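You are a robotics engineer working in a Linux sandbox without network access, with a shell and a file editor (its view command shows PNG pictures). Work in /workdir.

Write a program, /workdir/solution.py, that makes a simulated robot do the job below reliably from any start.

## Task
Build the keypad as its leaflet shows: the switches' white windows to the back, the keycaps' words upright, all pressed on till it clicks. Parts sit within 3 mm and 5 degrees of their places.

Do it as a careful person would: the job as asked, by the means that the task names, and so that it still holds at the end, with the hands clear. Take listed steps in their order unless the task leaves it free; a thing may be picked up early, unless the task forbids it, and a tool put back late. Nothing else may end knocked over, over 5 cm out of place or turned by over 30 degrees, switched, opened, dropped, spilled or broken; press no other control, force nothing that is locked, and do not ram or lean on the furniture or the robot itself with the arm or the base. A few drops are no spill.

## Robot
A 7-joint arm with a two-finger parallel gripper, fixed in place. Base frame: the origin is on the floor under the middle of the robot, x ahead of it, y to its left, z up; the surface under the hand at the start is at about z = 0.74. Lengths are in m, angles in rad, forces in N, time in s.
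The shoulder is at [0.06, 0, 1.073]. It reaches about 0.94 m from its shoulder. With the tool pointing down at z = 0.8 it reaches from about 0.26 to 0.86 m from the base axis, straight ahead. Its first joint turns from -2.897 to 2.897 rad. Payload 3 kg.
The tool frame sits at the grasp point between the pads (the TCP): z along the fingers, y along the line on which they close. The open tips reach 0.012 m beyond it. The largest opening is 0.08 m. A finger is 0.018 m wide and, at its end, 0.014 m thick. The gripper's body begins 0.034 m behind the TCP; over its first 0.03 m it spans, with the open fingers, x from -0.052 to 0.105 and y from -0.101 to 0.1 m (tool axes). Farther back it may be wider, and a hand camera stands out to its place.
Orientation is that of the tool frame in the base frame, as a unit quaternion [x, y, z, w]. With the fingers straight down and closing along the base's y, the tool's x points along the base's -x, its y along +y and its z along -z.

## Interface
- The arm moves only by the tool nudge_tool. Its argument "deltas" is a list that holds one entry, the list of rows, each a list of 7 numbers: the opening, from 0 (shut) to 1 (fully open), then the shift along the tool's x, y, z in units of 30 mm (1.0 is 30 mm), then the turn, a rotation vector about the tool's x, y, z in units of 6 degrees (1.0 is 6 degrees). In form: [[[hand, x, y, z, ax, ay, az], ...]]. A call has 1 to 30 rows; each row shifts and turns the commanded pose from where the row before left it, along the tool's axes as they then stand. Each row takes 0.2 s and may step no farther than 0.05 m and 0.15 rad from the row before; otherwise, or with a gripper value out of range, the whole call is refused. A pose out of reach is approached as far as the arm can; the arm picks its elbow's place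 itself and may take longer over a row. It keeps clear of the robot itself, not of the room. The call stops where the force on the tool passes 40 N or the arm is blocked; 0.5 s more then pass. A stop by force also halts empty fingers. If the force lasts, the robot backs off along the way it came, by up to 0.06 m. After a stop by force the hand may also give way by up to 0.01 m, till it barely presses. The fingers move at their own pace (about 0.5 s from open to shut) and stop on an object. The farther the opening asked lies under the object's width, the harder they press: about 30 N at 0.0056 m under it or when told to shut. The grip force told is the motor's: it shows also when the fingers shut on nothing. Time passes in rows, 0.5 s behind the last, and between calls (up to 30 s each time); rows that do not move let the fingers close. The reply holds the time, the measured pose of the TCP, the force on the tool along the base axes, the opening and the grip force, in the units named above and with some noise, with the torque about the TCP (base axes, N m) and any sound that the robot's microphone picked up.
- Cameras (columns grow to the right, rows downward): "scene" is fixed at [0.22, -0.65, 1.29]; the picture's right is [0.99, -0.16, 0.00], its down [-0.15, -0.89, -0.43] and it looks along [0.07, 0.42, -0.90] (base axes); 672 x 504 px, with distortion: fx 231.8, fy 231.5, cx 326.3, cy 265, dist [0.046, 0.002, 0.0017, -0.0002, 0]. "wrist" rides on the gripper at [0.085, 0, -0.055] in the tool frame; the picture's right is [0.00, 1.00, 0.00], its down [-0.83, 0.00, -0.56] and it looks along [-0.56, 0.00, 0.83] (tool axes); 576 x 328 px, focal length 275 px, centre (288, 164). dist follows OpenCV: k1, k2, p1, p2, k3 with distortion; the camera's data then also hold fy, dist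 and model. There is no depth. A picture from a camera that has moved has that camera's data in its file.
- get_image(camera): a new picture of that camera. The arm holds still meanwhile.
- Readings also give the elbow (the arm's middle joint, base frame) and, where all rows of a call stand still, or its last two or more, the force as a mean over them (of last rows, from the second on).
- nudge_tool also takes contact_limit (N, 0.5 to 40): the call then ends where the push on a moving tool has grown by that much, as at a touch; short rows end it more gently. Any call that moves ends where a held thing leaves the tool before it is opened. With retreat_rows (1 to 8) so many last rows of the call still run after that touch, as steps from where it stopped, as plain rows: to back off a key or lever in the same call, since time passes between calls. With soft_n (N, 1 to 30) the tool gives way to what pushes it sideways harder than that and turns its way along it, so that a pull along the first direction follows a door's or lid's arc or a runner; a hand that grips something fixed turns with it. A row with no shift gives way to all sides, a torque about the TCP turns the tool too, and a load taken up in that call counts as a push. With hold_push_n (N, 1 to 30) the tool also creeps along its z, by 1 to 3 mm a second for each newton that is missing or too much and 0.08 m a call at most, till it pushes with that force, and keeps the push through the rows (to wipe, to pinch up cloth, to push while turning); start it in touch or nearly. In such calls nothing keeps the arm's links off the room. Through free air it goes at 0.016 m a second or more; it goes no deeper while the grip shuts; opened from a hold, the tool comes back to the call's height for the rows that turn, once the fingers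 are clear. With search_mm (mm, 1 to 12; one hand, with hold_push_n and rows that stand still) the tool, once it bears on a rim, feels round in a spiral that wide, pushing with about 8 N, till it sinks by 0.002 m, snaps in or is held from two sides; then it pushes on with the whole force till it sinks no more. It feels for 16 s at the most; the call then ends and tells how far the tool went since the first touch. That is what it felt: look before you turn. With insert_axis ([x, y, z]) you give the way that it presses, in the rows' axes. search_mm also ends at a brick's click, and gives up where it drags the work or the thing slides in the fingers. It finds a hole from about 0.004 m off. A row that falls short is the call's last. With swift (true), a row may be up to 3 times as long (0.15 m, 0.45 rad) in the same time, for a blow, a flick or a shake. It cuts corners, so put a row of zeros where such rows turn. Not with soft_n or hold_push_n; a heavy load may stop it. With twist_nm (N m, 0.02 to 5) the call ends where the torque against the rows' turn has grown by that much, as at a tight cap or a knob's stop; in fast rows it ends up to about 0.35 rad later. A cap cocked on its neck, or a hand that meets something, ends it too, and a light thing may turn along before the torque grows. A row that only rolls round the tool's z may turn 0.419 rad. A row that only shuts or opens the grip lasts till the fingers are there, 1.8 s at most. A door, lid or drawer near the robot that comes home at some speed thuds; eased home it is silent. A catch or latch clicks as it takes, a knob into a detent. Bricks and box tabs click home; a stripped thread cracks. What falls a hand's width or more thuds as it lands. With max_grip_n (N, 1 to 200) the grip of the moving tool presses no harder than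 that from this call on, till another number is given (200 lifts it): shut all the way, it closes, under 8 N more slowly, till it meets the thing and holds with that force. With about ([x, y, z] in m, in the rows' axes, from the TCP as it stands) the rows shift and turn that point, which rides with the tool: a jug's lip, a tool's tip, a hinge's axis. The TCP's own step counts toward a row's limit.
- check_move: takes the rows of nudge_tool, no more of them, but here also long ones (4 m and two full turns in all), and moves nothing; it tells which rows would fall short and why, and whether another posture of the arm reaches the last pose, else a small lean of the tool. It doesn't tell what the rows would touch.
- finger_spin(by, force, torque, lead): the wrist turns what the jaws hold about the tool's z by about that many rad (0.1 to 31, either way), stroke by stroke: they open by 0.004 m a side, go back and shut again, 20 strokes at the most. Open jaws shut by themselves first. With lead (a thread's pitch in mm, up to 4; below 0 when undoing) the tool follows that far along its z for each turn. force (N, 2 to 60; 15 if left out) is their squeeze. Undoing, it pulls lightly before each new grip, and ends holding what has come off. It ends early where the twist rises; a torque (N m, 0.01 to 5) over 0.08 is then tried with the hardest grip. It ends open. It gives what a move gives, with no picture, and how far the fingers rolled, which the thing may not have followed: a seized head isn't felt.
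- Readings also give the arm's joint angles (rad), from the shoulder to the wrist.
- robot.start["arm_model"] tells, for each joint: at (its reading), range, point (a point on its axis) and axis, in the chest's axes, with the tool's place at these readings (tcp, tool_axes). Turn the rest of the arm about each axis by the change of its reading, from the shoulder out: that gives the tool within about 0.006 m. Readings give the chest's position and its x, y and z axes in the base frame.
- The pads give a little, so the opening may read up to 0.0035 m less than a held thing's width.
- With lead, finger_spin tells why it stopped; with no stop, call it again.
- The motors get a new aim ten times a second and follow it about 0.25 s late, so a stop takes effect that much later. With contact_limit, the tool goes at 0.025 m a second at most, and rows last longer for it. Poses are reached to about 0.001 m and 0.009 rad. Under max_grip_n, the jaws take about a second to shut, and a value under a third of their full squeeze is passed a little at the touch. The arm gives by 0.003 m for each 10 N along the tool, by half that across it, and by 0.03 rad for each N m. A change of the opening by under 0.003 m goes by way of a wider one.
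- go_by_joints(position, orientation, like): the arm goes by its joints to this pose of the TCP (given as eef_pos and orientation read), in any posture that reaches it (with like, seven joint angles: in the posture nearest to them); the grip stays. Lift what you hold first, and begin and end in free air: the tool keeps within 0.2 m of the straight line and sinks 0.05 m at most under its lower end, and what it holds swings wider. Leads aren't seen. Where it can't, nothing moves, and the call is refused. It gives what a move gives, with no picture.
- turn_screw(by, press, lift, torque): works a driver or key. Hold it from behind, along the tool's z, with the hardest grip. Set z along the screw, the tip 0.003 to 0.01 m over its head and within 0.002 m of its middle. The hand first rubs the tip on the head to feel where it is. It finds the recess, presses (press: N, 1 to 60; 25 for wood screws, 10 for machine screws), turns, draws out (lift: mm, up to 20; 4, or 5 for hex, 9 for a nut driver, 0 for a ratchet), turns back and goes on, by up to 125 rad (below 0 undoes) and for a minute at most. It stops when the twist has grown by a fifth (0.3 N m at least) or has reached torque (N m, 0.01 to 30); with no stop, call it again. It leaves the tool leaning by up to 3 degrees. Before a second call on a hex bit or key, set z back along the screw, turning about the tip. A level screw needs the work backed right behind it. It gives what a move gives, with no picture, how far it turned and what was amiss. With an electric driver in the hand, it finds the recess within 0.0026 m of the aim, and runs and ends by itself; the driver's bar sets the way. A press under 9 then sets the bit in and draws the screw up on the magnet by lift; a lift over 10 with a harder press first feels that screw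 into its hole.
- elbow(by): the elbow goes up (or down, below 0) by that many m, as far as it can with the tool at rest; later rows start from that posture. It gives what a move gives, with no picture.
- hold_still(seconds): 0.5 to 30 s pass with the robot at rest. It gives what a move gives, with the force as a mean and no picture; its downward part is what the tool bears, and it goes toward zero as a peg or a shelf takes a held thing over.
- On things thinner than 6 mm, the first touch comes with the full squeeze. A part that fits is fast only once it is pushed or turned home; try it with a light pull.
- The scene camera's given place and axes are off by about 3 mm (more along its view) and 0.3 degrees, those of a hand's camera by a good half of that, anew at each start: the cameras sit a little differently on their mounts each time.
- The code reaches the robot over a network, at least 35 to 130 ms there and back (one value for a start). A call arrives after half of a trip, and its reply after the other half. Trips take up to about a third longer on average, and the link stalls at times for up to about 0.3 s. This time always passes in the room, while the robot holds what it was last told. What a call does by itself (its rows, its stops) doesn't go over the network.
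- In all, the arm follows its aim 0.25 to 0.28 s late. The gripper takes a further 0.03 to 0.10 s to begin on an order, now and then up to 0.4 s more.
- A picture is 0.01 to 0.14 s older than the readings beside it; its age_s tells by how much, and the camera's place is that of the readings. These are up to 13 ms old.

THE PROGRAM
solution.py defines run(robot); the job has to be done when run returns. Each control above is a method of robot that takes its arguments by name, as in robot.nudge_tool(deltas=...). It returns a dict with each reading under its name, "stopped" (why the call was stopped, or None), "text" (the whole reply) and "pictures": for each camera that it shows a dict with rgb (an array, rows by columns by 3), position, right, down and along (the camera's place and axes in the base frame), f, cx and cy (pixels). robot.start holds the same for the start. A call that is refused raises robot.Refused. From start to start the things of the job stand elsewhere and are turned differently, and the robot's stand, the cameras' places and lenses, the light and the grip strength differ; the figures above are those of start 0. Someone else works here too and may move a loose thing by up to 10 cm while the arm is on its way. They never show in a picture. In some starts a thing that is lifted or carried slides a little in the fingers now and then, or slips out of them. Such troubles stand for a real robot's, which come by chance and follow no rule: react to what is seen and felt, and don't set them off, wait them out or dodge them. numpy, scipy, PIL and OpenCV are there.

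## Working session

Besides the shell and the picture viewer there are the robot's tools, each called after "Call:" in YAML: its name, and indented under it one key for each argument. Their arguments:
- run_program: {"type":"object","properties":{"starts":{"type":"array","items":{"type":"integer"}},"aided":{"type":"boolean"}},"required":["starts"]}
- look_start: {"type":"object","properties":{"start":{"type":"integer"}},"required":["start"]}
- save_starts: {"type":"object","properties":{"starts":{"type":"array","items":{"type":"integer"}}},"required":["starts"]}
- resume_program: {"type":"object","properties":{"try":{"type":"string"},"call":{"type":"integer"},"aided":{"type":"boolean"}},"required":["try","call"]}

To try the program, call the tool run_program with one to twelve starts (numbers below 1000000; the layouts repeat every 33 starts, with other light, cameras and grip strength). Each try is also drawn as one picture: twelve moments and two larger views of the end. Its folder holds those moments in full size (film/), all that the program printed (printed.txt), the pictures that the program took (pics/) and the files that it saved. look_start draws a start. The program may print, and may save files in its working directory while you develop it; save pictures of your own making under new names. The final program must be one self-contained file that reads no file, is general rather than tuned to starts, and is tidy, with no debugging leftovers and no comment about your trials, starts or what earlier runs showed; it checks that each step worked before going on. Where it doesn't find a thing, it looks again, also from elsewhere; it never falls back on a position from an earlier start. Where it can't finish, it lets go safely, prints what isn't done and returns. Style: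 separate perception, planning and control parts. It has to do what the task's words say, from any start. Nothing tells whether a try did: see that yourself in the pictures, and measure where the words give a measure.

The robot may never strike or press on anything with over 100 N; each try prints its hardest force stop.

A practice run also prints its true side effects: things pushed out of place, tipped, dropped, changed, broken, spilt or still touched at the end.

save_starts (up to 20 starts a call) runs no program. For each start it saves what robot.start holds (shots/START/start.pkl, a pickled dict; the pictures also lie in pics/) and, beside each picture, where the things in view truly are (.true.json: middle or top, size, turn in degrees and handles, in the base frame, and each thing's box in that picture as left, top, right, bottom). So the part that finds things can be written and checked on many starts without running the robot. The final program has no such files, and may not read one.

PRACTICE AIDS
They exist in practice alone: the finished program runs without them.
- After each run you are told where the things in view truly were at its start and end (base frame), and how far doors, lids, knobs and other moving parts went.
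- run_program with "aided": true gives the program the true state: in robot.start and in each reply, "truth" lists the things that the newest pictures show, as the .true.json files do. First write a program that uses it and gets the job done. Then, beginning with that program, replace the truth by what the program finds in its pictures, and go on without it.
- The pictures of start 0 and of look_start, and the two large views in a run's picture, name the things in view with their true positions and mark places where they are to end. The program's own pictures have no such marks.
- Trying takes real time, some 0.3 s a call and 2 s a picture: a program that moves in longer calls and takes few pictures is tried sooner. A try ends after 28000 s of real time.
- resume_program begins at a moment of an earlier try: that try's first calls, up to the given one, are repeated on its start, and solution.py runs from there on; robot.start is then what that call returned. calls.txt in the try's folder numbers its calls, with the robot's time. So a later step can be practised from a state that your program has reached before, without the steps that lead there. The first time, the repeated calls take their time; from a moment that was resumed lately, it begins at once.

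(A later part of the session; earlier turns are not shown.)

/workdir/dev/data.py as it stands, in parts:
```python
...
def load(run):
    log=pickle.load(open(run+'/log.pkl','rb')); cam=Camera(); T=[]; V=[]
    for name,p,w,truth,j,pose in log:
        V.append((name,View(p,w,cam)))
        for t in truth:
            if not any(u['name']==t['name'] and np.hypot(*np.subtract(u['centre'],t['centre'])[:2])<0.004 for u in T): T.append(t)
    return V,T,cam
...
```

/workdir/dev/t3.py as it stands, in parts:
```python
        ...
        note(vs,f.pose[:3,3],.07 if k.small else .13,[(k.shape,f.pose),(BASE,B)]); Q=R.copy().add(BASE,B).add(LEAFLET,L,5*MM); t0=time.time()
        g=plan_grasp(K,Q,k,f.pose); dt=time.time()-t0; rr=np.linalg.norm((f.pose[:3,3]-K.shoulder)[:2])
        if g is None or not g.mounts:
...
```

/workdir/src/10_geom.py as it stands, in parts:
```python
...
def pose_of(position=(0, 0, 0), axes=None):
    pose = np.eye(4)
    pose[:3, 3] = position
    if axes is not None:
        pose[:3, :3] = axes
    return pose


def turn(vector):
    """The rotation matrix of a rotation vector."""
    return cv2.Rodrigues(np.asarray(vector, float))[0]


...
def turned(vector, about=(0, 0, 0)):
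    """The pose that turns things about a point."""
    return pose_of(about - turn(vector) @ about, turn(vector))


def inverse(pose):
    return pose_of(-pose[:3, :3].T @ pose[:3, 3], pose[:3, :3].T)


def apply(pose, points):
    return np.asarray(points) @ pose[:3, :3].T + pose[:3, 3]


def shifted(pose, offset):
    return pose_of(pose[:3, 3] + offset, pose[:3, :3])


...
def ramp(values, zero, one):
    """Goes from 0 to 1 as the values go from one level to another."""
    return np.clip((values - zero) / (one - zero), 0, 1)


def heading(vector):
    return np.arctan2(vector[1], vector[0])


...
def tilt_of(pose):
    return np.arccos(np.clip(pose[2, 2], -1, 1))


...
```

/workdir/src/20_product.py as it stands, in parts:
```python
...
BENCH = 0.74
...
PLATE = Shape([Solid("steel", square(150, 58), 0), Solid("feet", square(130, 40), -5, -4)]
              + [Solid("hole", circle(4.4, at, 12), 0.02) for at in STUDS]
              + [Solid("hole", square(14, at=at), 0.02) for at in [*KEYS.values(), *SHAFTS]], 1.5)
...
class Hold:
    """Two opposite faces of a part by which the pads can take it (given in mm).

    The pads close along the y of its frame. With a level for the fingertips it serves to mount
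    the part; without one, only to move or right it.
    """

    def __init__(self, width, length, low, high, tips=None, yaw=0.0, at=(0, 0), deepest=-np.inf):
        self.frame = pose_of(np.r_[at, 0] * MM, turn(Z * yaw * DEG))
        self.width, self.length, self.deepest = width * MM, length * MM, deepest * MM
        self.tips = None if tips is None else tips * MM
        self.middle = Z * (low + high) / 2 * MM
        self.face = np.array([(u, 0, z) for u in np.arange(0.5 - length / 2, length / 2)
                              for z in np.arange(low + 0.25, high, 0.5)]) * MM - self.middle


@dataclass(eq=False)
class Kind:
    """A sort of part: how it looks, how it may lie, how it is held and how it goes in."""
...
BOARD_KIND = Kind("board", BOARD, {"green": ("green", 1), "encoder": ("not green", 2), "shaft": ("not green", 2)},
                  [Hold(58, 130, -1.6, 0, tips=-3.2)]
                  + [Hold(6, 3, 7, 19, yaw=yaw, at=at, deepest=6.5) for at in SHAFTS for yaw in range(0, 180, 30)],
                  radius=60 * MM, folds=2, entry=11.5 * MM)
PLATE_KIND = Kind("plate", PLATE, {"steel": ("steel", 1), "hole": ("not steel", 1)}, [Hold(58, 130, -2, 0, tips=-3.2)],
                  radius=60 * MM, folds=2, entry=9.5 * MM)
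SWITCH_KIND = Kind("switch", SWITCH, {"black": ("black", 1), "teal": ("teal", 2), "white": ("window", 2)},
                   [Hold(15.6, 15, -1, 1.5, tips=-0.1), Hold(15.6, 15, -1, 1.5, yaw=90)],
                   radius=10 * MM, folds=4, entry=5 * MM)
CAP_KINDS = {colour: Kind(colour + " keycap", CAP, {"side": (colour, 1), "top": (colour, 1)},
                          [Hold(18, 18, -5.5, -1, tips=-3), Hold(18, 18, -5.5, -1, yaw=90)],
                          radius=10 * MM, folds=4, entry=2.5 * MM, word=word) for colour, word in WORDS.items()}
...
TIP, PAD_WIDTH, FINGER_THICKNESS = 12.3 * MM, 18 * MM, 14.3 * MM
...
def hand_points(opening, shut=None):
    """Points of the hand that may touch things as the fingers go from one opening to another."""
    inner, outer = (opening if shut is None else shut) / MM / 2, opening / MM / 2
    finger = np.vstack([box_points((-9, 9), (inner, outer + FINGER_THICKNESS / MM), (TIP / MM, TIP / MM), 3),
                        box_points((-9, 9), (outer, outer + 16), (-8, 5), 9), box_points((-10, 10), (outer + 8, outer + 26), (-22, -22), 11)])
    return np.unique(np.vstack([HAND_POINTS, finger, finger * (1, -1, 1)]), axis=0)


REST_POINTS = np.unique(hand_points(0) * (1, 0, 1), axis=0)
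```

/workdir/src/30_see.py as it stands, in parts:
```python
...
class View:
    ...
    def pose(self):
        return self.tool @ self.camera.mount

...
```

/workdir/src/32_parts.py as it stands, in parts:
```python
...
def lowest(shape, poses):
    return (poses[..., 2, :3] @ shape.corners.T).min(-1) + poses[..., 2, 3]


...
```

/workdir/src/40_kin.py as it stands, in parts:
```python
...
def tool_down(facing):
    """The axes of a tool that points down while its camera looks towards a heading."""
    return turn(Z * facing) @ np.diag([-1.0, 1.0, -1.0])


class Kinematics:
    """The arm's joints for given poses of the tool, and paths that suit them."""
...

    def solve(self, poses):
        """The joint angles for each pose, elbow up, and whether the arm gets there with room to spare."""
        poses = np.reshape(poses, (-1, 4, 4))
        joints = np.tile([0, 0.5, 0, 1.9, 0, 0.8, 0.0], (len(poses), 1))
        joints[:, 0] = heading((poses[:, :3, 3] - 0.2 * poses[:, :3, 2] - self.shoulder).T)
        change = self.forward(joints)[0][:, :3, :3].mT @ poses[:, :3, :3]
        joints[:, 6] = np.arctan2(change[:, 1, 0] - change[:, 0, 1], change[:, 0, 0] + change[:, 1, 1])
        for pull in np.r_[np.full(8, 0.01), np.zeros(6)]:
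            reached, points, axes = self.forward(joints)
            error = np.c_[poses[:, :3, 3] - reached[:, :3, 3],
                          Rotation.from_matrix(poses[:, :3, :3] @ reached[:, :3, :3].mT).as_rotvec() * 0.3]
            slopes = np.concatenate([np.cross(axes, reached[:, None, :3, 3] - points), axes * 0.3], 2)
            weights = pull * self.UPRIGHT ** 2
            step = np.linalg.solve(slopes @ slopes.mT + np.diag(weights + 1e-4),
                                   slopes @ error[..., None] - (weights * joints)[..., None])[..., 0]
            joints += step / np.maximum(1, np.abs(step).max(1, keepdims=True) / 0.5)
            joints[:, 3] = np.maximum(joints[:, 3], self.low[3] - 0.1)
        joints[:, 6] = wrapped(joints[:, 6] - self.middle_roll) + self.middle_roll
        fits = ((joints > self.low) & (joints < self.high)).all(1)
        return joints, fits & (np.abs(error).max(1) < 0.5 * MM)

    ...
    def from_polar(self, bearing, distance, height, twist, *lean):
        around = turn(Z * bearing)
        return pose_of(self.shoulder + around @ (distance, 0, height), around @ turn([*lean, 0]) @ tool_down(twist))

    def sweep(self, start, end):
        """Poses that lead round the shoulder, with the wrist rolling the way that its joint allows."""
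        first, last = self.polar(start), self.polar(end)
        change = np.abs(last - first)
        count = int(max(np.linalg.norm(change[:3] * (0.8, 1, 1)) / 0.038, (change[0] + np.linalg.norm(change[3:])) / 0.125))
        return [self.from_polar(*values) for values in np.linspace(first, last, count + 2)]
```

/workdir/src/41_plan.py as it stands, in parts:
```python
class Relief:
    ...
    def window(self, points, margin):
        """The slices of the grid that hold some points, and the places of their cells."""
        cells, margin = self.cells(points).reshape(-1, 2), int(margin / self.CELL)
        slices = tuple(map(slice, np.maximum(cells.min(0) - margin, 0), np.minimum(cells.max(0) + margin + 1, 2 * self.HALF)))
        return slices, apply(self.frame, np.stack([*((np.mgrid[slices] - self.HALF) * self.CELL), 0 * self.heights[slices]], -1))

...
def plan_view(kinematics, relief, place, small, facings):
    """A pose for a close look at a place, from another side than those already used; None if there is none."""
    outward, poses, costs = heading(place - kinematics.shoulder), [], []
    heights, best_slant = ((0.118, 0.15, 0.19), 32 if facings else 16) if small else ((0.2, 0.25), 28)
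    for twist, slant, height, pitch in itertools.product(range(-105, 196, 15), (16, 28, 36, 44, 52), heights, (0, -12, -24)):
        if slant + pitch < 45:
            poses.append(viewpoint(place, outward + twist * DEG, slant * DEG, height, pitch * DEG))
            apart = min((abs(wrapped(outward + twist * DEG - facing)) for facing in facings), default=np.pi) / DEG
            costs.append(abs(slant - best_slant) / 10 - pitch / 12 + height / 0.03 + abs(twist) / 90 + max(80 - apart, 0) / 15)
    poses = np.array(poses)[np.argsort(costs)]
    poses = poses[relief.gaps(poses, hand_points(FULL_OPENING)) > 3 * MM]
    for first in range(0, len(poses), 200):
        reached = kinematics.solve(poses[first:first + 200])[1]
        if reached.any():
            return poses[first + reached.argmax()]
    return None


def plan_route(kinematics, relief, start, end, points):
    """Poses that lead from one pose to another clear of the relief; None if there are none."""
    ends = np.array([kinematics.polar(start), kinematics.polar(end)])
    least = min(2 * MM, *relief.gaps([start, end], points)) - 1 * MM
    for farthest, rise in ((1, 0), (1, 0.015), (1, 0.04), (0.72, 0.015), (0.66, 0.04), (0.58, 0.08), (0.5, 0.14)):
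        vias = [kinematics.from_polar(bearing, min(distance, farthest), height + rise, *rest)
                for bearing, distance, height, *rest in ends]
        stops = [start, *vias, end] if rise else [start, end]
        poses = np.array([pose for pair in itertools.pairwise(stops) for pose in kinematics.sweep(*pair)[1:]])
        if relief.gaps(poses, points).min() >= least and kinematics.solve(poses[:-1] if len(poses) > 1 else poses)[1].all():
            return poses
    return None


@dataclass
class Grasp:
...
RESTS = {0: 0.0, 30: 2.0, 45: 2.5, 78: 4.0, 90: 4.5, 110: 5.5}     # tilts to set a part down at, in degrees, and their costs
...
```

```bash
cd /workdir && python -c "
import pickle
s=pickle.load(open('shots/5/start.pkl','rb'))
for k,v in s.items():
    if k not in('pictures','arm_model'): print(k,repr(v)[:600])
print({k:(v if k!='rgb' else 0) for k,v in s['pictures']['wrist'].items()})
"; cat dev/t1.sh dev/t1.py dev/m.py; cat shots/5/*scene*.true.json | head -c 1200
```

```text
stopped None
text 'clock: 0.0\neef_pos: [0.3811, 0.0432, 1.0718]\norientation: [0.0, 1.0, 0.0, 0.0]\nforce: [-0.2, -0.5, -0.4]\nft_torque: [-0.02, -0.03, -0.01]\nwidth: 0.0802\ngrip_force: 0.0\njoint angles: [0.295, -0.731, -0.148, 2.724, -0.108, 1.145, 0.229]\nelbow: [-0.0796, -0.0533, 1.3631]\nchest position: [0.0, -0.0002, 1.073]\nchest axes: [[1.0, 0.0, 0.0], [0.0, 1.0, 0.0], [0.0, 0.0, 1.0]]'
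clock 0.0
eef_pos [0.3811, 0.0432, 1.0718]
orientation [0.0, 1.0, 0.0, 0.0]
force [-0.2, -0.5, -0.4]
ft_torque [-0.02, -0.03, -0.01]
width 0.0802
grip_force 0.0
joint angles [0.295, -0.731, -0.148, 2.724, -0.108, 1.145, 0.229]
elbow [-0.0796, -0.0533, 1.3631]
chest position [0.0, -0.0002, 1.073]
chest axes [[1.0, 0.0, 0.0], [0.0, 1.0, 0.0], [0.0, 0.0, 1.0]]
{'position': array([0.2966, 0.043 , 1.1269]), 'right': array([7.e-04, 1.e+00, 8.e-04]), 'down': array([ 0.8271, -0.001 ,  0.5621]), 'along': array([ 5.621e-01,  2.000e-04, -8.271e-01]), 'f': 275.1, 'cx': 288.0, 'cy': 164.0, 'age_s': 0.032, 'rgb': 0}
cd /workdir/dev; export OMP_NUM_THREADS=1 OPENBLAS_NUM_THREADS=1
python t1.py 0 $1 > /tmp/o0 2>&1 & python t1.py 1 $1 > /tmp/o1 2>&1; wait; cat /tmp/o0 /tmp/o1 > /tmp/o
python -c "
from core import *
ims=sum((pickle.load(open('/tmp/ims%d.pkl'%i,'rb')) for i in (0,1)),[])
if ims: tile(ims[:48],8,cell=(200,180))"
wc -l < /tmp/o; grep -E "BAD|no spot|Error|line" /tmp/o | head -40
from data import *
KN={'keypad board':BOARD_KIND,'switch plate':PLATE_KIND,'key switch':SWITCH_KIND,'knurled knob':KNOB_KIND,**{k.name:k for k in CAP_KINDS.values()}}
rng=np.random.default_rng(1); ims=[]
for r in RUNS[int(sys.argv[1])::2]:
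    V,T,cam,B,F=get(r); L=find_leaflet(sel(V,'survey')[3:],F); print('leaflet',r[-2:],fmt(inverse(F)@L))
    for t,vs in parts_of(V,T):
        if len(sys.argv)>2 and sys.argv[2] not in t['name']: continue
        k=KN[t['name']]; t0=time.time(); g=np.array(t['centre'])+rng.normal(size=3)*4*MM; g[2]=0.74; R=k.radius*3.5 if k.radius<.02 else .16
        sp=spots(k,vs,level_grid(pose_of(g),(-R,R),(-R,R),k.radius/10),np.arange(4,24,2)*MM,[(BASE,B),(LEAFLET,L)])
        sp=[s for s in sp if np.hypot(*(s[1]-g)[:2])<2*k.radius]
        if not sp: print(r[-2:],t['name'],'no spot'); continue
        f=locate(k,vs,sp[0][1]); c=apply(f.pose,(k.shape.corners.min(0)+k.shape.corners.max(0))/2)
        e=(c-t['centre'])*1e3; dy=wrapped(heading(f.pose[:3,0])-t['yaw']*DEG)/DEG; dt=tilt_of(f.pose)/DEG-t['tilt']
        w=word_match(k.word,f.pose,vs) if k.word else (0,0); o=overlap(k,f.pose[None],vs)
        bad=np.abs(e[:2]).max()>1.2 or abs(dt)>4 or (t['tilt']<45 and abs(dy)>4 and k is not KNOB_KIND)
        print(r[-2:],'%-14s'%t['name'],'sp %.2f'%sp[0][0],np.round((sp[0][1]-t['centre'])*1e3),'e',np.round(e,1),'yaw %.0f tilt %d %+.0f edge %.2f ov %.2f word %.2f %.2f  %.1fs'%(dy,t['tilt'],dt,f.score,o[0][0]/o[1][0],*w,time.time()-t0),'BAD' if bad else '',flush=True)
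        if bad: ims+=[draw(v,k.shape,f.pose,4 if k.radius<.02 else 1,text=r[-2:]+t['name']) for v in vs]
pickle.dump(ims,open('/tmp/ims%s.pkl'%sys.argv[1],'wb'))
import sys,cv2,numpy as np
# usage: m.py out cols scale files...
out,cols,sc=sys.argv[1],int(sys.argv[2]),float(sys.argv[3])
ims=[]
for f in sys.argv[4:]:
    crop=None
    if '@' in f: f,c=f.split('@'); crop=[int(v) for v in c.split(',')]
    im=cv2.imread(f)
    if crop: im=im[crop[1]:crop[3],crop[0]:crop[2]]
    im=cv2.resize(im,None,fx=sc,fy=sc,interpolation=cv2.INTER_CUBIC if sc>1 else cv2.INTER_AREA)
    cv2.putText(im,f.split('/')[-1][:-4],(3,14),0,0.5,(0,0,255),1); ims.append(im)
H=max(i.shape[0] for i in ims); W=max(i.shape[1] for i in ims)
rows=(len(ims)+cols-1)//cols
g=np.zeros((rows*H,cols*W,3),np.uint8)
for k,i in enumerate(ims): g[k//cols*H:k//cols*H+i.shape[0],k%cols*W:k%cols*W+i.shape[1]]=i
cv2.imwrite(out,g)cat: 'shots/5/*scene*.true.json': No such file or directory
```

```bash
cd /workdir && ls shots/5 shots/5/*/ | head; cat runs/018*/solution.py | head -90; tail -70 runs/018*/printed.txt | cut -c1-170
```

```text
shots/5:
pics
start.pkl

shots/5/pics/:
000_scene.json
000_scene.png
000_scene.true.json
000_wrist.json
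000_wrist.png
import sys
sys.path.insert(0,'/workdir/dev')
from xp import *
def run(robot):
    robot=Spy(robot); x=Xp(robot); a=x.a
    B,a.camera.mount=pickle.load(open('/workdir/runs/012_start23/state.pkl','rb'))
    a.steps([np.zeros(6)]*2)
    K=B@pose_of((-0.05*MM,-0.1*MM,14.3*MM))
    jobs=[(CAP,(0.483,-0.064,0.7455),129,KEYS['orange'],-4.5,(0,0)),(CAP,(0.426,-0.061,0.7455),62,KEYS['purple'],-2.5,(1.0,0)),(CAP,(0.447,-0.144,0.7455),-166,KEYS['white'],1,(0,0)),(KNOB,(0.562,-0.302,0.754),0,SHAFTS[0],0,(0,0)),(KNOB,(0.72,-0.231,0.748),0,SHAFTS[1],0,(1.2,0))]
    for shape,p,yaw,at,tip,off in jobs:
        P=pose_of(p,turn(Z*yaw*DEG)); flip=int(abs(wrapped((yaw-30)*DEG))>np.pi/2); fc=yaw+180*flip
        a.set_opening(0.03)
        vs=x.look(P[:3,3],[(.15,fc-80 if wrapped((fc-30)*DEG)>0 else fc+80,60),(.15,fc,60)]); f=fit_shape(shape,P,vs,(4,3,2,1.5),np.array([1,1,1e-6,1e-6,1e-6,1 if shape is CAP else 1e-6])); P=f.pose; print(at,fmt(P),'%.2f'%f.score,tip,off)
        G=P@grasp_rel((0,0,12.3+tip),flip); x.go(shifted(G,Z*0.015),0.8); a.through([G],stride=0.005,rest=1); a.settle(G)
        a.set_opening(0,max_grip_n=20); print('  shut',step_between(G,a.pose)[:3]*1e3,short(a.reply))
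        rel=inverse(a.pose)@P; rel[1,3]=0; rel[:3,:3]=G[:3,:3].T@P[:3,:3]; rel=x.inhand(shape,rel,HELD)
        a.through([shifted(a.pose,Z*0.03)],stride=0.01)
        top=9.8+5.5 if shape is CAP else 14+8
        T=K@pose_of(np.r_[np.add(at,off),top]*MM); H=T@pose_of(np.r_[0,0,4]*MM)
        x.go(H@inverse(rel),0.84); x.inhand(shape,rel,HELD)
        H=T@pose_of(np.r_[0,0,0.5]*MM); a.through([H@inverse(rel)],stride=0.002,rest=1); a.settle(H@inverse(rel),0.3*MM,10); print('  hover',brief(a,T,rel))
        for k in range(16):
            e=step_between(a.pose,T@inverse(rel))[:2]
            a.steps([np.r_[e*0.5,1*MM,0,0,0],np.zeros(6),np.zeros(6)]); print('   ',brief(a,T,rel))
            if a.force[2]>8 or 'heard' in a.reply: break
        a.set_opening(0.0186 if shape is CAP else 0.024); print('  open',brief(a,T,rel)); a.through([shifted(a.pose,Z*0.04)]); x.ims.append(draw(x.shot(),shape,T,3,20))
    x.save(6,(250,250))
(1, 16) [483.04 -64.03 745.5 ] yaw 129.4 tilt 0.0 0.79 -4.5 (0, 0)
  shut [-0.04 -0.22 -0.3 ] - z 753.6 F [-0.08, 0.07, -0.13] T [-0.01, 0.01, 0.0] w 17.5 g 20 
  inhand [-0.44 -0.07 -0.   -0.02 -0.05 -0.03] score 0.90
  inhand [ 0.22 -0.2   0.    0.01  0.17 -0.  ] score 0.73
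  hover [-0.47 -0.21 -0.35] F [-0.7  0.3  0.1] w 17.4  
    [ 0.33 -0.01 -1.25] F [-1.6 -0.4  0.5] w 17.4  
      <<call 38 nudge_tool heard: snap at [0.5761, -0.1062, 0.7876] ['heard']>>
    [ 0.23  0.19 -1.95] F [-1.2  0.1  2. ] w 17.4  heard: snap
  open [ 0.54  0.08 -2.35] F [-0.4  0.1 -0.3] w 18.4  
(-21, 16) [425.84 -60.83 745.5 ] yaw 61.7 tilt 0.0 0.77 -2.5 (1.0, 0)
  shut [ 0.08 -0.   -0.3 ] - z 755.6 F [-0.17, -0.13, 0.01] T [0.0, 0.01, 0.03] w 17.3 g 18 
  inhand [-0.2   0.17 -0.   -0.04  0.12  0.11] score 0.68
  inhand [-0.03 -0.04 -0.   -0.01  0.02  0.01] score 0.83
  hover [0.08 0.04 0.65] F [-0.9 -0.4 -0.2] w 17.3  
    [-0.12  0.54 -0.35] F [-0.7  0.2  0.4] w 17.3  
    [-0.02  0.34 -0.55] F [-2.1  0.7  2. ] w 17.3  
      <<call 74 nudge_tool heard: snap at [0.5761, -0.0837, 0.7893] ['heard']>>
    [-0.93  0.53 -2.25] F [-4.3 -0.6  1.2] w 17.3  heard: snap
  open [-0.72  0.44 -2.35] F [-0.1  0.1 -0. ] w 18.9  
(-43, 16) [ 446.9  -144.42  745.5 ] yaw -165.8 tilt 0.0 0.78 1 (0, 0)
  shut [-0.85  0.52 -2.9 ] - z 761.7 F [-0.28, 1.12, 5.02] T [0.02, -0.02, -0.03] w 14.2 g 18 
  inhand [ 0.23 -0.15 -0.    0.02 -0.09  0.08] score 0.81
  inhand [-1.    0.16 -0.    0.02  0.    0.05] score 0.24
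  hover [0.16 0.15 0.65] F [-0.1  0.6 -0.5] w 0.0  
    [ 0.05 -0.19 -0.25] F [-0.5 -0.  -0.1] w 0.0  
    [ 0.05 -0.15 -0.25] F [-0.1 -0.5  0.2] w 0.0  
    [ 0.15 -0.09 -1.95] F [ 0.  -0.2 -0.1] w 0.0  
    [ 0.05  0.01 -2.65] F [-0.3  0.2 -0.1] w 0.0  
    [ 0.06  0.15 -3.75] F [ 0.1  0.1 -0.1] w 0.0  
    [-0.54  0.21 -4.95] F [ 0.  -0.2  0.1] w 0.0  
    [-0.45  0.11 -5.95] F [-0.1  0.3  0.2] w 0.0  
    [ 0.65 -0.2  -7.05] F [ 0.4  0.2 -0.1] w 0.0  
    [ 0.06  0.21 -7.85] F [ 0.6 -0.5  1.2] w 0.0  
    [-0.35 -0.25 -7.95] F [0.8 0.9 2.6] w 0.0  
    [-0.23 -0.62 -8.05] F [-0.4  2.   4.2] w 0.0  
    [-0.25 -0.45 -8.15] F [ 0.1 -1.3  7.6] w 0.0  
    [-0.2  -0.45 -8.24] F [-0.5 -3.6 12.8] w 0.0  
  open [-0.25  0.01 -8.25] F [-0.2 -0.2  0.3] w 19.1  
(46, 16) [ 561.45 -302.42  754.  ] yaw 0.0 tilt 0.0 0.64 0 (0, 0)
  shut [ 0.85  0.12 -0.3 ] - z 766.6 F [0.12, -0.08, 0.19] T [-0.01, 0.03, 0.03] w 19.2 g 20 
  inhand [-0.37  0.3  -0.    0.11  0.23  0.02] score 0.71
  inhand [-0.    0.33 -0.   -0.24  0.48  0.  ] score 0.55
  hover [-0.14  0.16  0.35] F [ 0.4 -1.   1. ] w 19.2  
    [-1.14  0.77  0.35] F [-0.1  0.1 -0. ] w 19.2  
    [-0.34 -0.14 -1.25] F [ 0.1  0.2 -0.2] w 19.2  
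    [-0.04  0.16 -2.75] F [ 0.1  0.1 -0.2] w 19.2  
    [ 0.26  0.86 -3.95] F [-0.4 -0.5 -0.1] w 19.2  
    [-0.04 -0.14 -4.65] F [ 0.4 -0.1  0.1] w 19.2  
    [-0.04 -0.14 -4.65] F [-0.   0.  -0.1] w 19.2  
    [-0.04 -0.04 -6.25] F [-0.3  0.2  0.1] w 19.2  
    [-0.14 -0.04 -7.35] F [0.  0.  0.2] w 19.2  
    [-0.24 -0.14 -8.25] F [-0.3  0.   1.1] w 19.2  
    [-0.24 -0.24 -8.25] F [0.3 0.  1.2] w 19.2  
      <<call 169 nudge_tool heard: snap at [0.5759, -0.1499, 0.7917] ['heard']>>
    [-0.14  0.06 -9.05] F [-0.3 -0.6  2.8] w 19.2  heard: snap
  open [ -0.14  -0.24 -10.25] F [0.2 0.4 1.1] w 24.0  
(46, -16) [ 720.04 -231.02  748.  ] yaw 0.0 tilt 0.0 0.68 0 (1.2, 0)
  shut [-0.86  1.22  0.8 ] - z 759.5 F [0.07, 0.03, 0.17] T [0.0, -0.01, 0.01] w 19.1 g 19 
  inhand [-0.1   0.2   0.    0.1  -0.44  0.  ] score 0.67
  inhand [-0.4   0.19 -0.   -0.07  0.4   0.01] score 0.63
  hover [0.3  0.24 0.45] F [-0.9 -0.1  0.1] w 19.1  
    [-0.11 -0.56  0.25] F [ 0.   0.2 -0.1] w 19.1  
    [-0.32  0.36 -0.45] F [ 0.  -1.2  2.3] w 19.1  
    [-0.4   0.31 -0.55] F [ 0.5 -0.4  4.2] w 19.1  
    [-0.3   0.24 -0.65] F [-1.3 -0.8  8.4] w 19.1  
  open [-0.4   0.37 -0.55] F [0.1 0.1 0.3] w 24.4  
```

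```bash
cd /workdir && python - <<'E'
import json,glob,pickle,numpy as np
for n in range(33):
    T=json.load(open(f'shots/{n}/pics/000_scene.true.json'))
    T=T if isinstance(T,list) else T.get('things',T)
    if n==0: print([ (t['name']) for t in T], T[0])
    L=[t for t in T if t['name']=='keypad leaflet']
    out=[]
    for t in T:
        r=np.hypot(t['centre'][0]-.06,t['centre'][1])
        if r>0.78 and 'leaflet' not in t['name']: out.append('%s %.3f y%d t%d'%(t['name'][:8],r,(t['yaw']-np.degrees(np.arctan2(t['centre'][1],t['centre'][0]-.06))+90)%180-90,t['tilt']))
    print(n,out)
s=pickle.load(open('shots/5/start.pkl','rb')); print(s['arm_model']['range'])
E
```

```text
['keypad board', 'switch plate', 'key switch', 'red keycap', 'key switch', 'green keycap', 'key switch', 'yellow keycap', 'key switch', 'blue keycap', 'key switch', 'white keycap', 'key switch', 'purple keycap', 'key switch', 'orange keycap'] {'name': 'keypad board', 'centre': [0.366, -0.615, 0.765], 'size': [0.15, 0.058, 0.024], 'yaw': -82.0, 'tilt': 1, 'foot_top_z': [0.751, 0.779], 'box': [364, 308, 420, 389]}
0 ['red keyc 0.788 y-64 t0']
1 ['blue key 0.809 y68 t0']
2 ['red keyc 0.851 y21 t0', 'purple k 0.818 y21 t0']
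3 ['blue key 0.791 y-11 t0']
4 ['switch p 0.790 y-81 t0', 'green ke 0.863 y-7 t0', 'yellow k 0.807 y47 t0', 'white ke 0.827 y-72 t0']
5 ['keypad b 0.807 y88 t15', 'switch p 0.801 y-80 t0', 'red keyc 0.868 y44 t0', 'purple k 0.861 y47 t0']
6 ['switch p 0.806 y-81 t0', 'red keyc 0.809 y14 t0', 'green ke 0.831 y-28 t0', 'key swit 0.787 y66 t0']
7 ['red keyc 0.811 y-64 t0', 'key swit 0.783 y-19 t0', 'white ke 0.806 y61 t0', 'purple k 0.813 y81 t0']
8 ['blue key 0.791 y-51 t0']
9 ['knurled  0.790 y29 t0']
10 ['switch p 0.783 y-78 t0', 'purple k 0.817 y65 t0', 'orange k 0.804 y78 t0']
11 ['blue key 0.853 y-27 t0', 'purple k 0.809 y45 t0', 'orange k 0.812 y-36 t0']
12 ['yellow k 0.795 y-35 t0']
13 ['red keyc 0.790 y-33 t0']
14 ['red keyc 0.872 y50 t0', 'key swit 0.819 y32 t0']
15 ['green ke 0.871 y-87 t0', 'blue key 0.825 y-89 t0', 'key swit 0.807 y83 t0']
16 ['green ke 0.823 y89 t0', 'blue key 0.804 y54 t0', 'white ke 0.792 y-50 t0']
17 ['red keyc 0.807 y56 t0', 'yellow k 0.800 y-12 t0']
18 ['switch p 0.824 y-82 t0', 'blue key 0.857 y-32 t0', 'orange k 0.781 y-78 t0', 'knurled  0.880 y88 t0']
19 ['white ke 0.817 y87 t0']
20 ['green ke 0.784 y54 t0', 'white ke 0.828 y89 t0']
21 ['switch p 0.833 y-78 t0', 'red keyc 0.803 y21 t0', 'green ke 0.803 y-82 t0', 'purple k 0.877 y-35 t0', 'orange k 0.850 y2 t0']
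22 ['blue key 0.815 y-39 t0', 'white ke 0.792 y12 t0']
23 ['green ke 0.797 y37 t0']
24 ['green ke 0.851 y71 t0']
25 []
26 ['purple k 0.823 y-87 t0', 'knurled  0.815 y-69 t0']
27 ['yellow k 0.788 y-59 t0', 'purple k 0.852 y-78 t0']
28 ['red keyc 0.784 y27 t0']
29 []
30 []
31 ['red keyc 0.841 y-56 t0', 'key swit 0.784 y-65 t0', 'orange k 0.830 y79 t0']
32 ['purple k 0.850 y-16 t0']
[[-2.86234, 2.86234], [-1.72788, 1.72788], [-2.86234, 2.86234], [0.10472, 3.03687], [-2.86234, 2.86234], [-0.57596, 3.12414], [-3.64774, 2.07694]]
```

```bash
cd /workdir && python - <<'E'
import re
p='src/20_product.py'; s=open(p).read()
s=s.replace('''    The pads close along the y of its frame. With a level for the fingertips it serves to mount
    the part; without one, only to move or right it.
    """

    def __init__(self, width, length, low, high, tips=None, yaw=0.0, at=(0, 0), deepest=-np.inf):''','''    The pads close along the y of its frame. With levels for the fingertips, the best first, it
    serves to mount the part; without them, only to move or right it.
    """

    def __init__(self, width, length, low, high, tips=(), yaw=0.0, at=(0, 0), deepest=-np.inf):''')
s=s.replace("self.tips = None if tips is None else tips * MM","self.tips = np.array(tips) * MM")
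s=s.replace("[Hold(58, 130, -1.6, 0, tips=-3.2)]","[Hold(58, 130, -1.6, 0, tips=(-3.2, -2.6, -2))]")
s=s.replace('''PLATE_KIND = Kind("plate", PLATE, {"steel": ("steel", 1), "hole": ("not steel", 1)}, [Hold(58, 130, -2, 0, tips=-3.2)],
''','''PLATE_KIND = Kind("plate", PLATE, {"steel": ("steel", 1), "hole": ("not steel", 1)},
                  [Hold(58, 130, -2, 0, tips=(-3.2, -2.6, -2))],
''')
s=s.replace("tips=-0.1)","tips=[-0.1])").replace("tips=-3)","tips=(-2.8, -2.2))").replace("tips=0,","tips=(0, 2),")
open(p,'w').write(s)

p='src/41_plan.py'; s=open(p).read()
a=s.index('def plan_route'); b=s.index('@dataclass\nclass Grasp')
s=s[:a]+'''def plan_route(kinematics, relief, start, end, points):
    """Poses that lead up from one pose, along clear of the relief and down to another; None if there are none."""
    tops = [shifted(pose, Z * np.clip(2 * MM - gap, 0, 0.07)) for pose, gap in zip((start, end), relief.gaps([start, end], points))]
    least = min(2 * MM, *relief.gaps(tops, points)) - 1 * MM
    for farthest, rise in ((1, 0), (1, 0.015), (1, 0.04), (0.72, 0.015), (0.66, 0.04), (0.58, 0.08), (0.5, 0.14)):
        vias = [kinematics.from_polar(bearing, min(distance, farthest), height + rise, *rest)
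                for bearing, distance, height, *rest in map(kinematics.polar, tops)]
        stops = [tops[0], *vias, tops[1]] if rise else tops
        poses = np.array([pose for pair in itertools.pairwise(stops) for pose in kinematics.sweep(*pair)[1:]])
        if relief.gaps(poses, points).min() >= least and kinematics.solve(poses)[1][:-1].all():
            return [tops[0], *poses, end]
    return None


'''+s[b:]
s=s.replace('((0.118, 0.15, 0.19),','((0.122, 0.15, 0.19),')
a=s.index('RESTS = '); 
s=s[:a]+'''RESTS = {0: 0.0, 12: 0.7, 20: 1.2, 28: 2.0, 45: 4.0, 78: 5.0, 90: 5.5, 110: 6.5}    # tilts in degrees, and their costs


def best_rest(kind, hold, grip):
    """The turn about the closing line at which a part is best set down with the hand clear of the bench, and its cost."""
    corners, hand = apply(inverse(hold.frame), kind.shape.corners), apply(grip, REST_POINTS)
    for tilt, cost in RESTS.items() if kind.small else [(0, 0.0)]:
        for angle in (tilt * DEG, -tilt * DEG):
            up = np.array([-np.sin(angle), 0, np.cos(angle)])
            if (hand @ up).min() > (corners @ up).min() + 0.5 * MM:
                return angle, cost
    return None, np.inf


def grips(kind, hold, pose):
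    """The ways to lay the pads on a hold whose frame is at a pose: (cost, grip, whether it mounts the part)."""
    aside = np.arange(-12, 13, 3) * MM if hold.length < 0.02 else np.arange(-60, 61, 15) * MM
    for flip, pitch in itertools.product((0, np.pi), np.arange(-180, 180, 6) * DEG):
        axes = tool_down(flip) @ turn(Y * pitch)
        if (pose[:3, :3] @ axes)[2, 2] > -np.cos(52 * DEG):
            continue
        if pitch == 0 and (tilt_of(pose) < 4 * DEG or not kind.small):
            for offset, (rank, tips) in itertools.product([0] if kind.small else aside[1:-1], enumerate(hold.tips)):
                yield abs(offset) / 0.03 + rank - 10, pose_of((offset, 0, tips + TIP), axes), True
        across, along = hold.face @ axes[:, 0], hold.face @ axes[:, 2]
        for offset, depth in itertools.product(aside, np.array([0, 1.5, 3, 4.5, 6, 8]) * MM):
            under = hold.face[(np.abs(across - offset) < PAD_WIDTH / 2 - 0.5 * MM) & (along < depth - 0.5 * MM)]
            grip = pose_of(hold.middle + axes @ (offset, 0, depth - TIP), axes)
            if len(under) >= 8 and grip[2, 3] + TIP * axes[2, 2] - abs(axes[2, 0]) * PAD_WIDTH / 2 > hold.deepest:
                lopsided = abs(under[:, 0].mean()) / (0.2 * hold.length) + np.linalg.norm(hold.frame[:3, 3]) / 0.04
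                yield (2 * max(1 - len(under) / 36, 0) + lopsided + 0.5 * abs(offset) / aside.max()
                       + best_rest(kind, hold, grip)[1]), grip, False


def grasp_options(kind, hold, pose):
    """Grasps by a hold, also such that leave the pads a little askew till they shut: (cost, grasp)."""
    frame = pose @ hold.frame
    ways = [way for way in grips(kind, hold, frame) if way[0] < np.inf]
    rolls = (0, 6, -6, 12, -12, 18, -18) if kind.small else (0, 6, -6)
    skews = (0, 10, -10, 20, -20) if kind.small and kind.folds == 4 else (0,)
    for roll, skew in itertools.product(np.array(rolls) * DEG, np.array(skews) * DEG):
        lean = frame @ turned(X * roll + Z * skew, hold.middle)
        if abs(lean[2, 1]) < np.sin(24 * DEG):
            for (cost, grip, mounts), (margin, penalty) in itertools.product(ways, ((7 * MM, 0), (4 * MM, 1))):
                if not (mounts and (roll or skew)):
                    tool = lean @ grip
                    yield (cost + penalty + abs(roll) / (5 * DEG) + abs(skew) / (8 * DEG) + np.arccos(min(-tool[2, 2], 1)) / (40 * DEG),
                           Grasp(hold, grip, tool, hold.width + margin + hold.length * abs(np.sin(skew)), mounts))


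def plan_grasp(kinematics, relief, kind, pose, seat):
    """The best grasp that the arm reaches with the hand clear of the relief; None if there is none."""
    options = sorted((option for hold in kind.holds for option in grasp_options(kind, hold, pose)), key=lambda option: option[0])
    best = (np.inf, None)
    for first in range(0, len(options), 1000):
        if options[first][0] > best[0]:
            break
        costs, grasps = map(np.array, zip(*options[first:first + 1000]))
        tools, openings = np.array([grasp.tool for grasp in grasps]), np.array([grasp.opening for grasp in grasps])
        costs[~kinematics.within_reach(tools)] = np.inf
        for opening in np.unique(openings):
            alike = np.flatnonzero((openings == opening) & (costs < best[0]))
            if len(alike):
                gaps = relief.gaps(tools[alike], hand_points(opening, grasps[alike[0]].hold.width))
                costs[alike] += np.where(gaps < 0.5 * MM, np.inf, 2 * ramp(gaps, 2 * MM, 0.5 * MM))
        for index in np.array_split(np.argsort(costs), 10):
            index = index[costs[index] < best[0]]
            if len(index):
                seated = [seat @ grasp.grip if grasp.mounts else grasp.tool for grasp in grasps[index]]
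                index = index[kinematics.solve(tools[index])[1] & kinematics.solve(seated)[1]]
            if len(index):
                best = (costs[index[0]], grasps[index[0]])
    return best[1]


def plan_set_down(kinematics, relief, kind, hold, grip):
    """The tool's pose for setting a held part down on free bench, turned as on the keypad; None if there is none."""
    rest = turned(Y * (best_rest(kind, hold, grip)[0] or 0))
    rest[2, 3] -= lowest(kind.shape, rest @ inverse(hold.frame))
    slices, places = relief.window(apply(relief.frame, [(-0.45, -0.3, 0), (0.3, 0.15, 0)]), 0)
    room = ndimage.distance_transform_edt(np.pad(relief.heights[slices] < BENCH + 2 * MM, 1))[1:-1, 1:-1] * relief.CELL
    places, room = places[::15, ::15].reshape(-1, 3), room[::15, ::15].ravel()
    needed = (0.03 if kind.small else 0.085) + np.linalg.norm(hold.frame[:3, 3])
    costs = (np.abs(np.linalg.norm((places - kinematics.shoulder)[:, :2], axis=1) - 0.52) / 0.05
             + np.linalg.norm(places - relief.frame[:3, 3], axis=1) / 0.15 + 8 * ramp(room, needed + 0.025, needed / 2))
    yaws = heading(relief.frame[:3, 0]) + heading(hold.frame[:3, 0]) + np.array(sorted(range(-180, 180, 15), key=abs)) * DEG
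    corners = apply(inverse(hold.frame @ grip), kind.shape.corners)
    for place in places[np.argsort(costs)[:150:3]]:
        tools = np.array([pose_of(place, turn(Z * yaw)) @ rest @ grip for yaw in yaws])
        good = (kinematics.solve(tools)[1] & (relief.gaps(tools, corners) > -1 * MM)
                & (relief.gaps(tools, hand_points(hold.width + 6 * MM, hold.width)) > 0))
        if good.any():
            return tools[good.argmax()]
    return None
'''
open(p,'w').write(s)

p='src/40_kin.py'; s=open(p).read()
s=s.replace('''    def solve(self, poses):''','''    def within_reach(self, poses):
        """A quick and generous test of whether the wrist can get to where each pose needs it."""
        wrist = np.linalg.norm(self.tool[:3, 3] - self.points[6] - (self.tool[:3, 3] - self.points[6]) @ self.axes[6] * self.axes[6])
        return np.ones(len(poses), bool)

    def solve(self, poses):''')
open(p,'w').write(s)
E
sed -i 's/^if os.path.exists.*$//' dev/core.py
cd dev && python - <<'E'
from core import *
K=Kinematics(pickle.load(open('/workdir/shots/5/start.pkl','rb')))
np.set_printoptions(precision=4)
print(K.points,K.axes,K.tool,K.rest)
# reach boundary
for lean in (0,15,30,35,40,45,50):
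  for tw in (0,180):
    rs=np.arange(.75,.92,.002); P=np.array([pose_of((0.06+r,0,0.755),turn(-Y*lean*DEG)@tool_down(tw*DEG)) for r in rs]); ok=K.solve(P)[1]
    print(lean,tw,rs[ok].max() if ok.any() else None, 'hand low %.1f'%((apply(P[0],hand_points(.025))[:,2].min()-.755)*1e3), np.linalg.norm(apply(P[ok][-1],(0,0,-0.21))-[0.06,0,1.073]))
E
```

```text
[[ 0.06   -0.0002  1.073 ]
 [ 0.06   -0.0002  1.073 ]
 [-0.1419 -0.0615  1.3083]
 [-0.0802 -0.0555  1.3627]
 [ 0.2954  0.0229  1.2789]
 [ 0.2954  0.0229  1.2789]
 [ 0.3811  0.0429  1.1719]] [[ 0.      0.      1.    ]
 [-0.2907  0.9568  0.    ]
 [-0.6388 -0.1941  0.7445]
 [-0.1824  0.9783  0.0986]
 [ 0.887   0.207  -0.4128]
 [-0.2272  0.9739  0.0001]
 [-0.0002  0.0001 -1.    ]] [[-1.      0.0001 -0.0002  0.3811]
 [ 0.0001  1.      0.0001  0.043 ]
 [ 0.0002  0.0001 -1.      1.0719]
 [ 0.      0.      0.      1.    ]] [ 0.295  -0.7311 -0.1482  2.7241 -0.1082  1.1455  0.2293]
0 0 0.794 hand low -12.3 0.8013114251026252
0 180 0.794 hand low -12.3 0.8013114251026252
15 0 0.8400000000000001 hand low -14.2 0.7940425602753689
15 180 0.8400000000000001 hand low -14.2 0.7940425602753689
30 0 0.8720000000000001 hand low -15.2 0.7789875782517656
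30 180 0.8700000000000001 hand low -15.2 0.7770184341896598
35 0 0.8780000000000001 hand low -18.0 0.7714855839845296
35 180 0.8780000000000001 hand low -15.2 0.7714855839845296
40 0 0.8820000000000001 hand low -28.2 0.763361553947242
40 180 0.8820000000000001 hand low -15.2 0.763361553947242
45 0 0.8840000000000001 hand low -38.2 0.7547875281069393
45 180 0.8840000000000001 hand low -15.1 0.7547875281069393
50 0 0.8840000000000001 hand low -47.9 0.745930496768333
50 180 0.8840000000000001 hand low -17.7 0.745930496768333
```

```bash
cd /workdir && python - <<'E'
p='src/40_kin.py'; s=open(p).read()
a=s.index('    def within_reach'); b=s.index('    def solve')
s=s[:a]+'''    def within_reach(self, poses):
        """A quick test of whether the stretched arm gets its wrist to where each pose needs it."""
        shoulder, elbow, wrist = self.points[[1, 3, 5]]
        offset = apply(inverse(self.tool), wrist)
        local = np.einsum("nji,nj->ni", poses[:, :3, :3], shoulder - poses[:, :3, 3])
        needed = np.hypot(np.hypot(*local[:, :2].T) - np.hypot(*offset[:2]), local[:, 2] - offset[2])
        return needed < np.linalg.norm(elbow - shoulder) + np.linalg.norm(wrist - elbow)

'''+s[b:]
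open(p,'w').write(s)
p='dev/t3.py'; s=open(p).read()
s=s.replace("g=plan_grasp(K,Q,k,f.pose)","g=plan_grasp(K,Q,k,f.pose,B@[s for s in STEPS if s.kind is k][0].seat)")
open(p,'w').write(s)
E
cd dev; export OMP_NUM_THREADS=1 OPENBLAS_NUM_THREADS=1; python t3.py 0 > /tmp/o0 2>&1 & python t3.py 1 > /tmp/o1 2>&1; wait; cat /tmp/o0 /tmp/o1 | grep -v floor
```

```text
37 blue keycap r 0.57 tilt 41 hold 1 lean 7 pitch 36 roll 0 rest 12 open 7 tip [ 5.74 -0.94] down [ 90. -90.] 0.7s
37 yellow keycap r 0.81 tilt 0 hold 1 lean 6 pitch 6 roll 0 rest 0 open 7 tip [-2.98 -2.94] down [ 90. -92.] 1.1s
37 green keycap r 0.86 tilt 0 NONE 2.5s
37 white keycap r 0.83 tilt 0 hold 1 lean 12 pitch 12 roll 0 rest 0 open 7 tip [-5.87 -2.  ] down [ 90. -93.] 1.0s
37 switch plate r 0.79 tilt 0 hold 0 lean 6 pitch 0 roll 6 rest 0 open 7 tip [ 0.  -2.5] down [  75. -135.] 0.1s
37 key switch r 0.75 tilt 118 hold 0 lean 2 pitch 120 roll 0 rest -78 open 7 tip [-2.4  5.1] down [ 93. -90.] 0.4s
37 key switch r 0.60 tilt 0 hold 1 lean 6 pitch 6 roll 0 rest 0 open 7 tip [-6.12 -0.61] down [ 90. -95.] 1.2s
37 direct 9
40 key switch r 0.66 tilt 90 hold 1 lean 23 pitch 66 roll 0 rest 20 open 7 tip [ 1.37 -0.36] down [ 92. -97.] 0.5s
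40 purple keycap r 0.81 tilt 0 hold 1 lean 6 pitch 6 roll 0 rest 0 open 7 tip [ 2.98 -2.94] down [ 90. -88.] 1.1s
40 white keycap r 0.81 tilt 0 hold 1 lean 6 pitch 6 roll 0 rest 0 open 7 tip [-2.98 -2.94] down [ 90. -92.] 1.1s
40 red keycap r 0.81 tilt 0 hold 1 lean 6 pitch 6 roll 0 rest 0 open 7 tip [-2.98 -2.94] down [ 90. -92.] 1.1s
40 key switch r 0.72 tilt 0 hold 0 lean 6 pitch 6 roll 0 rest 0 open 7 tip [-3.14 -0.93] down [ 88. -90.] 1.1s
40 direct 11
45 orange keycap r 0.59 tilt 0 hold 1 lean 0 pitch 0 roll 20 rest 0 open 13 tip [-9.   -3.25] down [ 180. -114.] 1.4s
45 purple keycap r 0.72 tilt 26 hold 1 lean 2 pitch 24 roll 0 rest 0 open 7 tip [ 8.83 -0.96] down [ 181. -101.] 0.8s
45 yellow keycap r 0.80 tilt 0 hold 1 lean 0 pitch 0 roll 0 rest 0 open 7 tip [ 3.   -3.25] down [ 182. -102.] 1.0s
45 green keycap r 0.76 tilt 0 hold 1 lean 0 pitch 0 roll 0 rest 0 open 7 tip [ 0.   -3.25] down [ 180. -105.] 1.1s
45 keypad board r 0.72 tilt 1 hold 2 lean 1 pitch 0 roll 0 rest 0 open 7 tip [ 0. 10.] down [-345.  -15.] 0.7s
45 key switch r 0.55 tilt 90 hold 0 lean 23 pitch 66 roll 0 rest -20 open 7 tip [-1.37 -0.36] down [ 187. -109.] 0.5s
45 direct 10
49 orange keycap r 0.57 tilt 22 hold 0 lean 7 pitch 30 roll 0 rest 12 open 7 tip [ 5.95 -1.55] down [107. -90.] 0.8s
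49 green keycap r 0.82 tilt 0 hold 1 lean 12 pitch 12 roll 0 rest 0 open 7 tip [ 5.87 -2.  ] down [105. -87.] 1.1s
49 knurled knob r 0.86 tilt 0 hold 0 lean 24 pitch 24 roll 0 rest 0 open 7 tip [ 0.61 -1.87] down [101. -91.] 0.9s
49 blue keycap r 0.80 tilt 0 hold 0 lean 18 pitch 18 roll 0 rest 0 open 7 tip [ 5.71 -1.4 ] down [107. -90.] 1.1s
49 key switch r 0.67 tilt 90 hold 0 lean 4 pitch 84 roll 18 rest 78 open 4 tip [3.92 8.89] down [113. -90.] 1.8s
49 keypad board r 0.70 tilt 8 hold 4 lean 2 pitch 6 roll 0 rest 0 open 7 tip [-0.16 11.51] down [ 60. -59.] 0.7s
49 key switch r 0.59 tilt 140 hold 0 lean 6 pitch 138 roll 0 rest 90 open 7 tip [-1.23  3.37] down [108. -95.] 0.5s
49 direct 11
57 green keycap r 0.85 tilt 0 hold 1 lean 24 pitch 24 roll 0 rest 0 open 7 tip [ 5.48 -0.81] down [  45. -105.] 1.0s
57 yellow keycap r 0.74 tilt 17 hold 0 lean 11 pitch 6 roll 6 rest 0 open 7 tip [ 0.   -3.25] down [  46. -105.] 0.9s
57 key switch r 0.76 tilt 33 hold 1 lean 4 pitch 30 roll 0 rest 0 open 7 tip [ 2.25 -3.65] down [  45. -109.] 0.7s
57 key switch r 0.61 tilt 118 hold 0 lean 0 pitch 126 roll 0 rest -78 open 7 tip [-0.11  7.75] down [  46. -106.] 0.4s
57 key switch r 0.47 tilt 140 hold 0 lean 10 pitch 126 roll 0 rest 78 open 7 tip [0.66 4.44] down [  45. -110.] 0.5s
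57 direct 11
38 orange keycap r 0.62 tilt 22 hold 1 lean 21 pitch 0 roll 0 rest 0 open 7 tip [ 0.   -3.25] down [ -30. -105.] 1.0s
38 purple keycap r 0.86 tilt 0 hold 1 lean 36 pitch 36 roll 10 rest 0 open 10 tip [8.16 0.83] down [ -29. -104.] 1.2s
38 red keycap r 0.87 tilt 0 hold 1 lean 36 pitch 36 roll 20 rest 0 open 13 tip [11.47  1.38] down [ -27. -102.] 1.7s
38 knurled knob r 0.81 tilt 0 hold 2 lean 6 pitch 6 roll 0 rest 0 open 7 tip [ 0.31 -3.48] down [ -30. -106.] 0.9s
38 key switch r 0.75 tilt 90 hold 0 lean 27 pitch 66 roll 0 rest 20 open 7 tip [1.22 2.99] down [ -37. -105.] 0.5s
38 keypad board r 0.81 tilt 15 hold 10 lean 3 pitch 18 roll 0 rest 0 open 7 tip [ 0.93 10.15] down [-195. -138.] 0.7s
38 direct 12
43 purple keycap r 0.82 tilt 0 hold 1 lean 12 pitch 12 roll 0 rest 0 open 7 tip [-5.87 -2.  ] down [-120.  -78.] 1.1s
43 orange keycap r 0.80 tilt 0 hold 1 lean 6 pitch 6 roll 0 rest 0 open 7 tip [ 0.   -3.25] down [-120.  -74.] 1.0s
43 key switch r 0.57 tilt 33 hold 0 lean 3 pitch 30 roll 12 rest 0 open 10 tip [12.64  2.35] down [-114.  -75.] 1.9s
43 direct 13
46 blue keycap r 0.65 tilt 23 hold 0 lean 11 pitch 18 roll 0 rest 0 open 7 tip [ 5.71 -1.4 ] down [ 92. -90.] 0.8s
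46 key switch r 0.62 tilt 90 hold 0 lean 27 pitch 66 roll 0 rest -20 open 7 tip [-1.37 -0.36] down [ 95. -95.] 0.5s
46 direct 14
55 orange keycap r 0.63 tilt 0 hold 1 lean 6 pitch 6 roll 0 rest 0 open 7 tip [ 2.98 -2.94] down [105. -88.] 1.0s
55 red keycap r 0.68 tilt 27 hold 0 lean 9 pitch 24 roll 6 rest 0 open 7 tip [-5.48 -0.81] down [105. -90.] 0.7s
55 blue keycap r 0.81 tilt 0 hold 1 lean 12 pitch 12 roll 0 rest 0 open 7 tip [-5.87 -2.  ] down [104. -93.] 1.1s
55 switch plate r 0.73 tilt 0 hold 0 lean 7 pitch 0 roll 6 rest 0 open 7 tip [ 0.  -2.5] down [ 165. -135.] 0.1s
55 key switch r 0.71 tilt 0 hold 1 lean 12 pitch 12 roll 0 rest 0 open 7 tip [-0.94 -4.15] down [105. -88.] 1.2s
55 key switch r 0.73 tilt 0 hold 1 lean 0 pitch 0 roll 0 rest 0 open 7 tip [ 0.   -1.25] down [105. -90.] 1.2s
55 key switch r 0.61 tilt 0 hold 1 lean 6 pitch 6 roll 0 rest 0 open 7 tip [-3.14 -0.93] down [105. -92.] 1.1s
55 key switch r 0.54 tilt 34 hold 0 lean 15 pitch 18 roll 0 rest 0 open 7 tip [ 1.46 -4.96] down [110. -90.] 0.7s
55 keypad board r 0.40 tilt 6 hold 0 lean 0 pitch 0 roll 6 rest 0 open 7 tip [ 0.  -2.3] down [ 165. -135.] 0.7s
55 direct 7
62 purple keycap r 0.64 tilt 21 hold 0 lean 10 pitch 18 roll 0 rest 0 open 7 tip [ 5.71 -1.4 ] down [ 77. -90.] 0.8s
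62 yellow keycap r 0.76 tilt 20 hold 0 lean 10 pitch 18 roll 0 rest 0 open 7 tip [ 5.71 -1.4 ] down [ 77. -90.] 0.8s
62 switch plate r 0.74 tilt 0 hold 0 lean 7 pitch 0 roll 6 rest 0 open 7 tip [ 0.  -2.5] down [-150. -135.] 0.1s
62 key switch r 0.62 tilt 33 hold 0 lean 1 pitch 30 roll 0 rest 0 open 7 tip [ 2.25 -3.65] down [ 71. -91.] 0.8s
62 key switch r 0.49 tilt 140 hold 1 lean 9 pitch 138 roll 0 rest 90 open 7 tip [-2.23  2.26] down [ 75. -97.] 0.7s
62 direct 11
```

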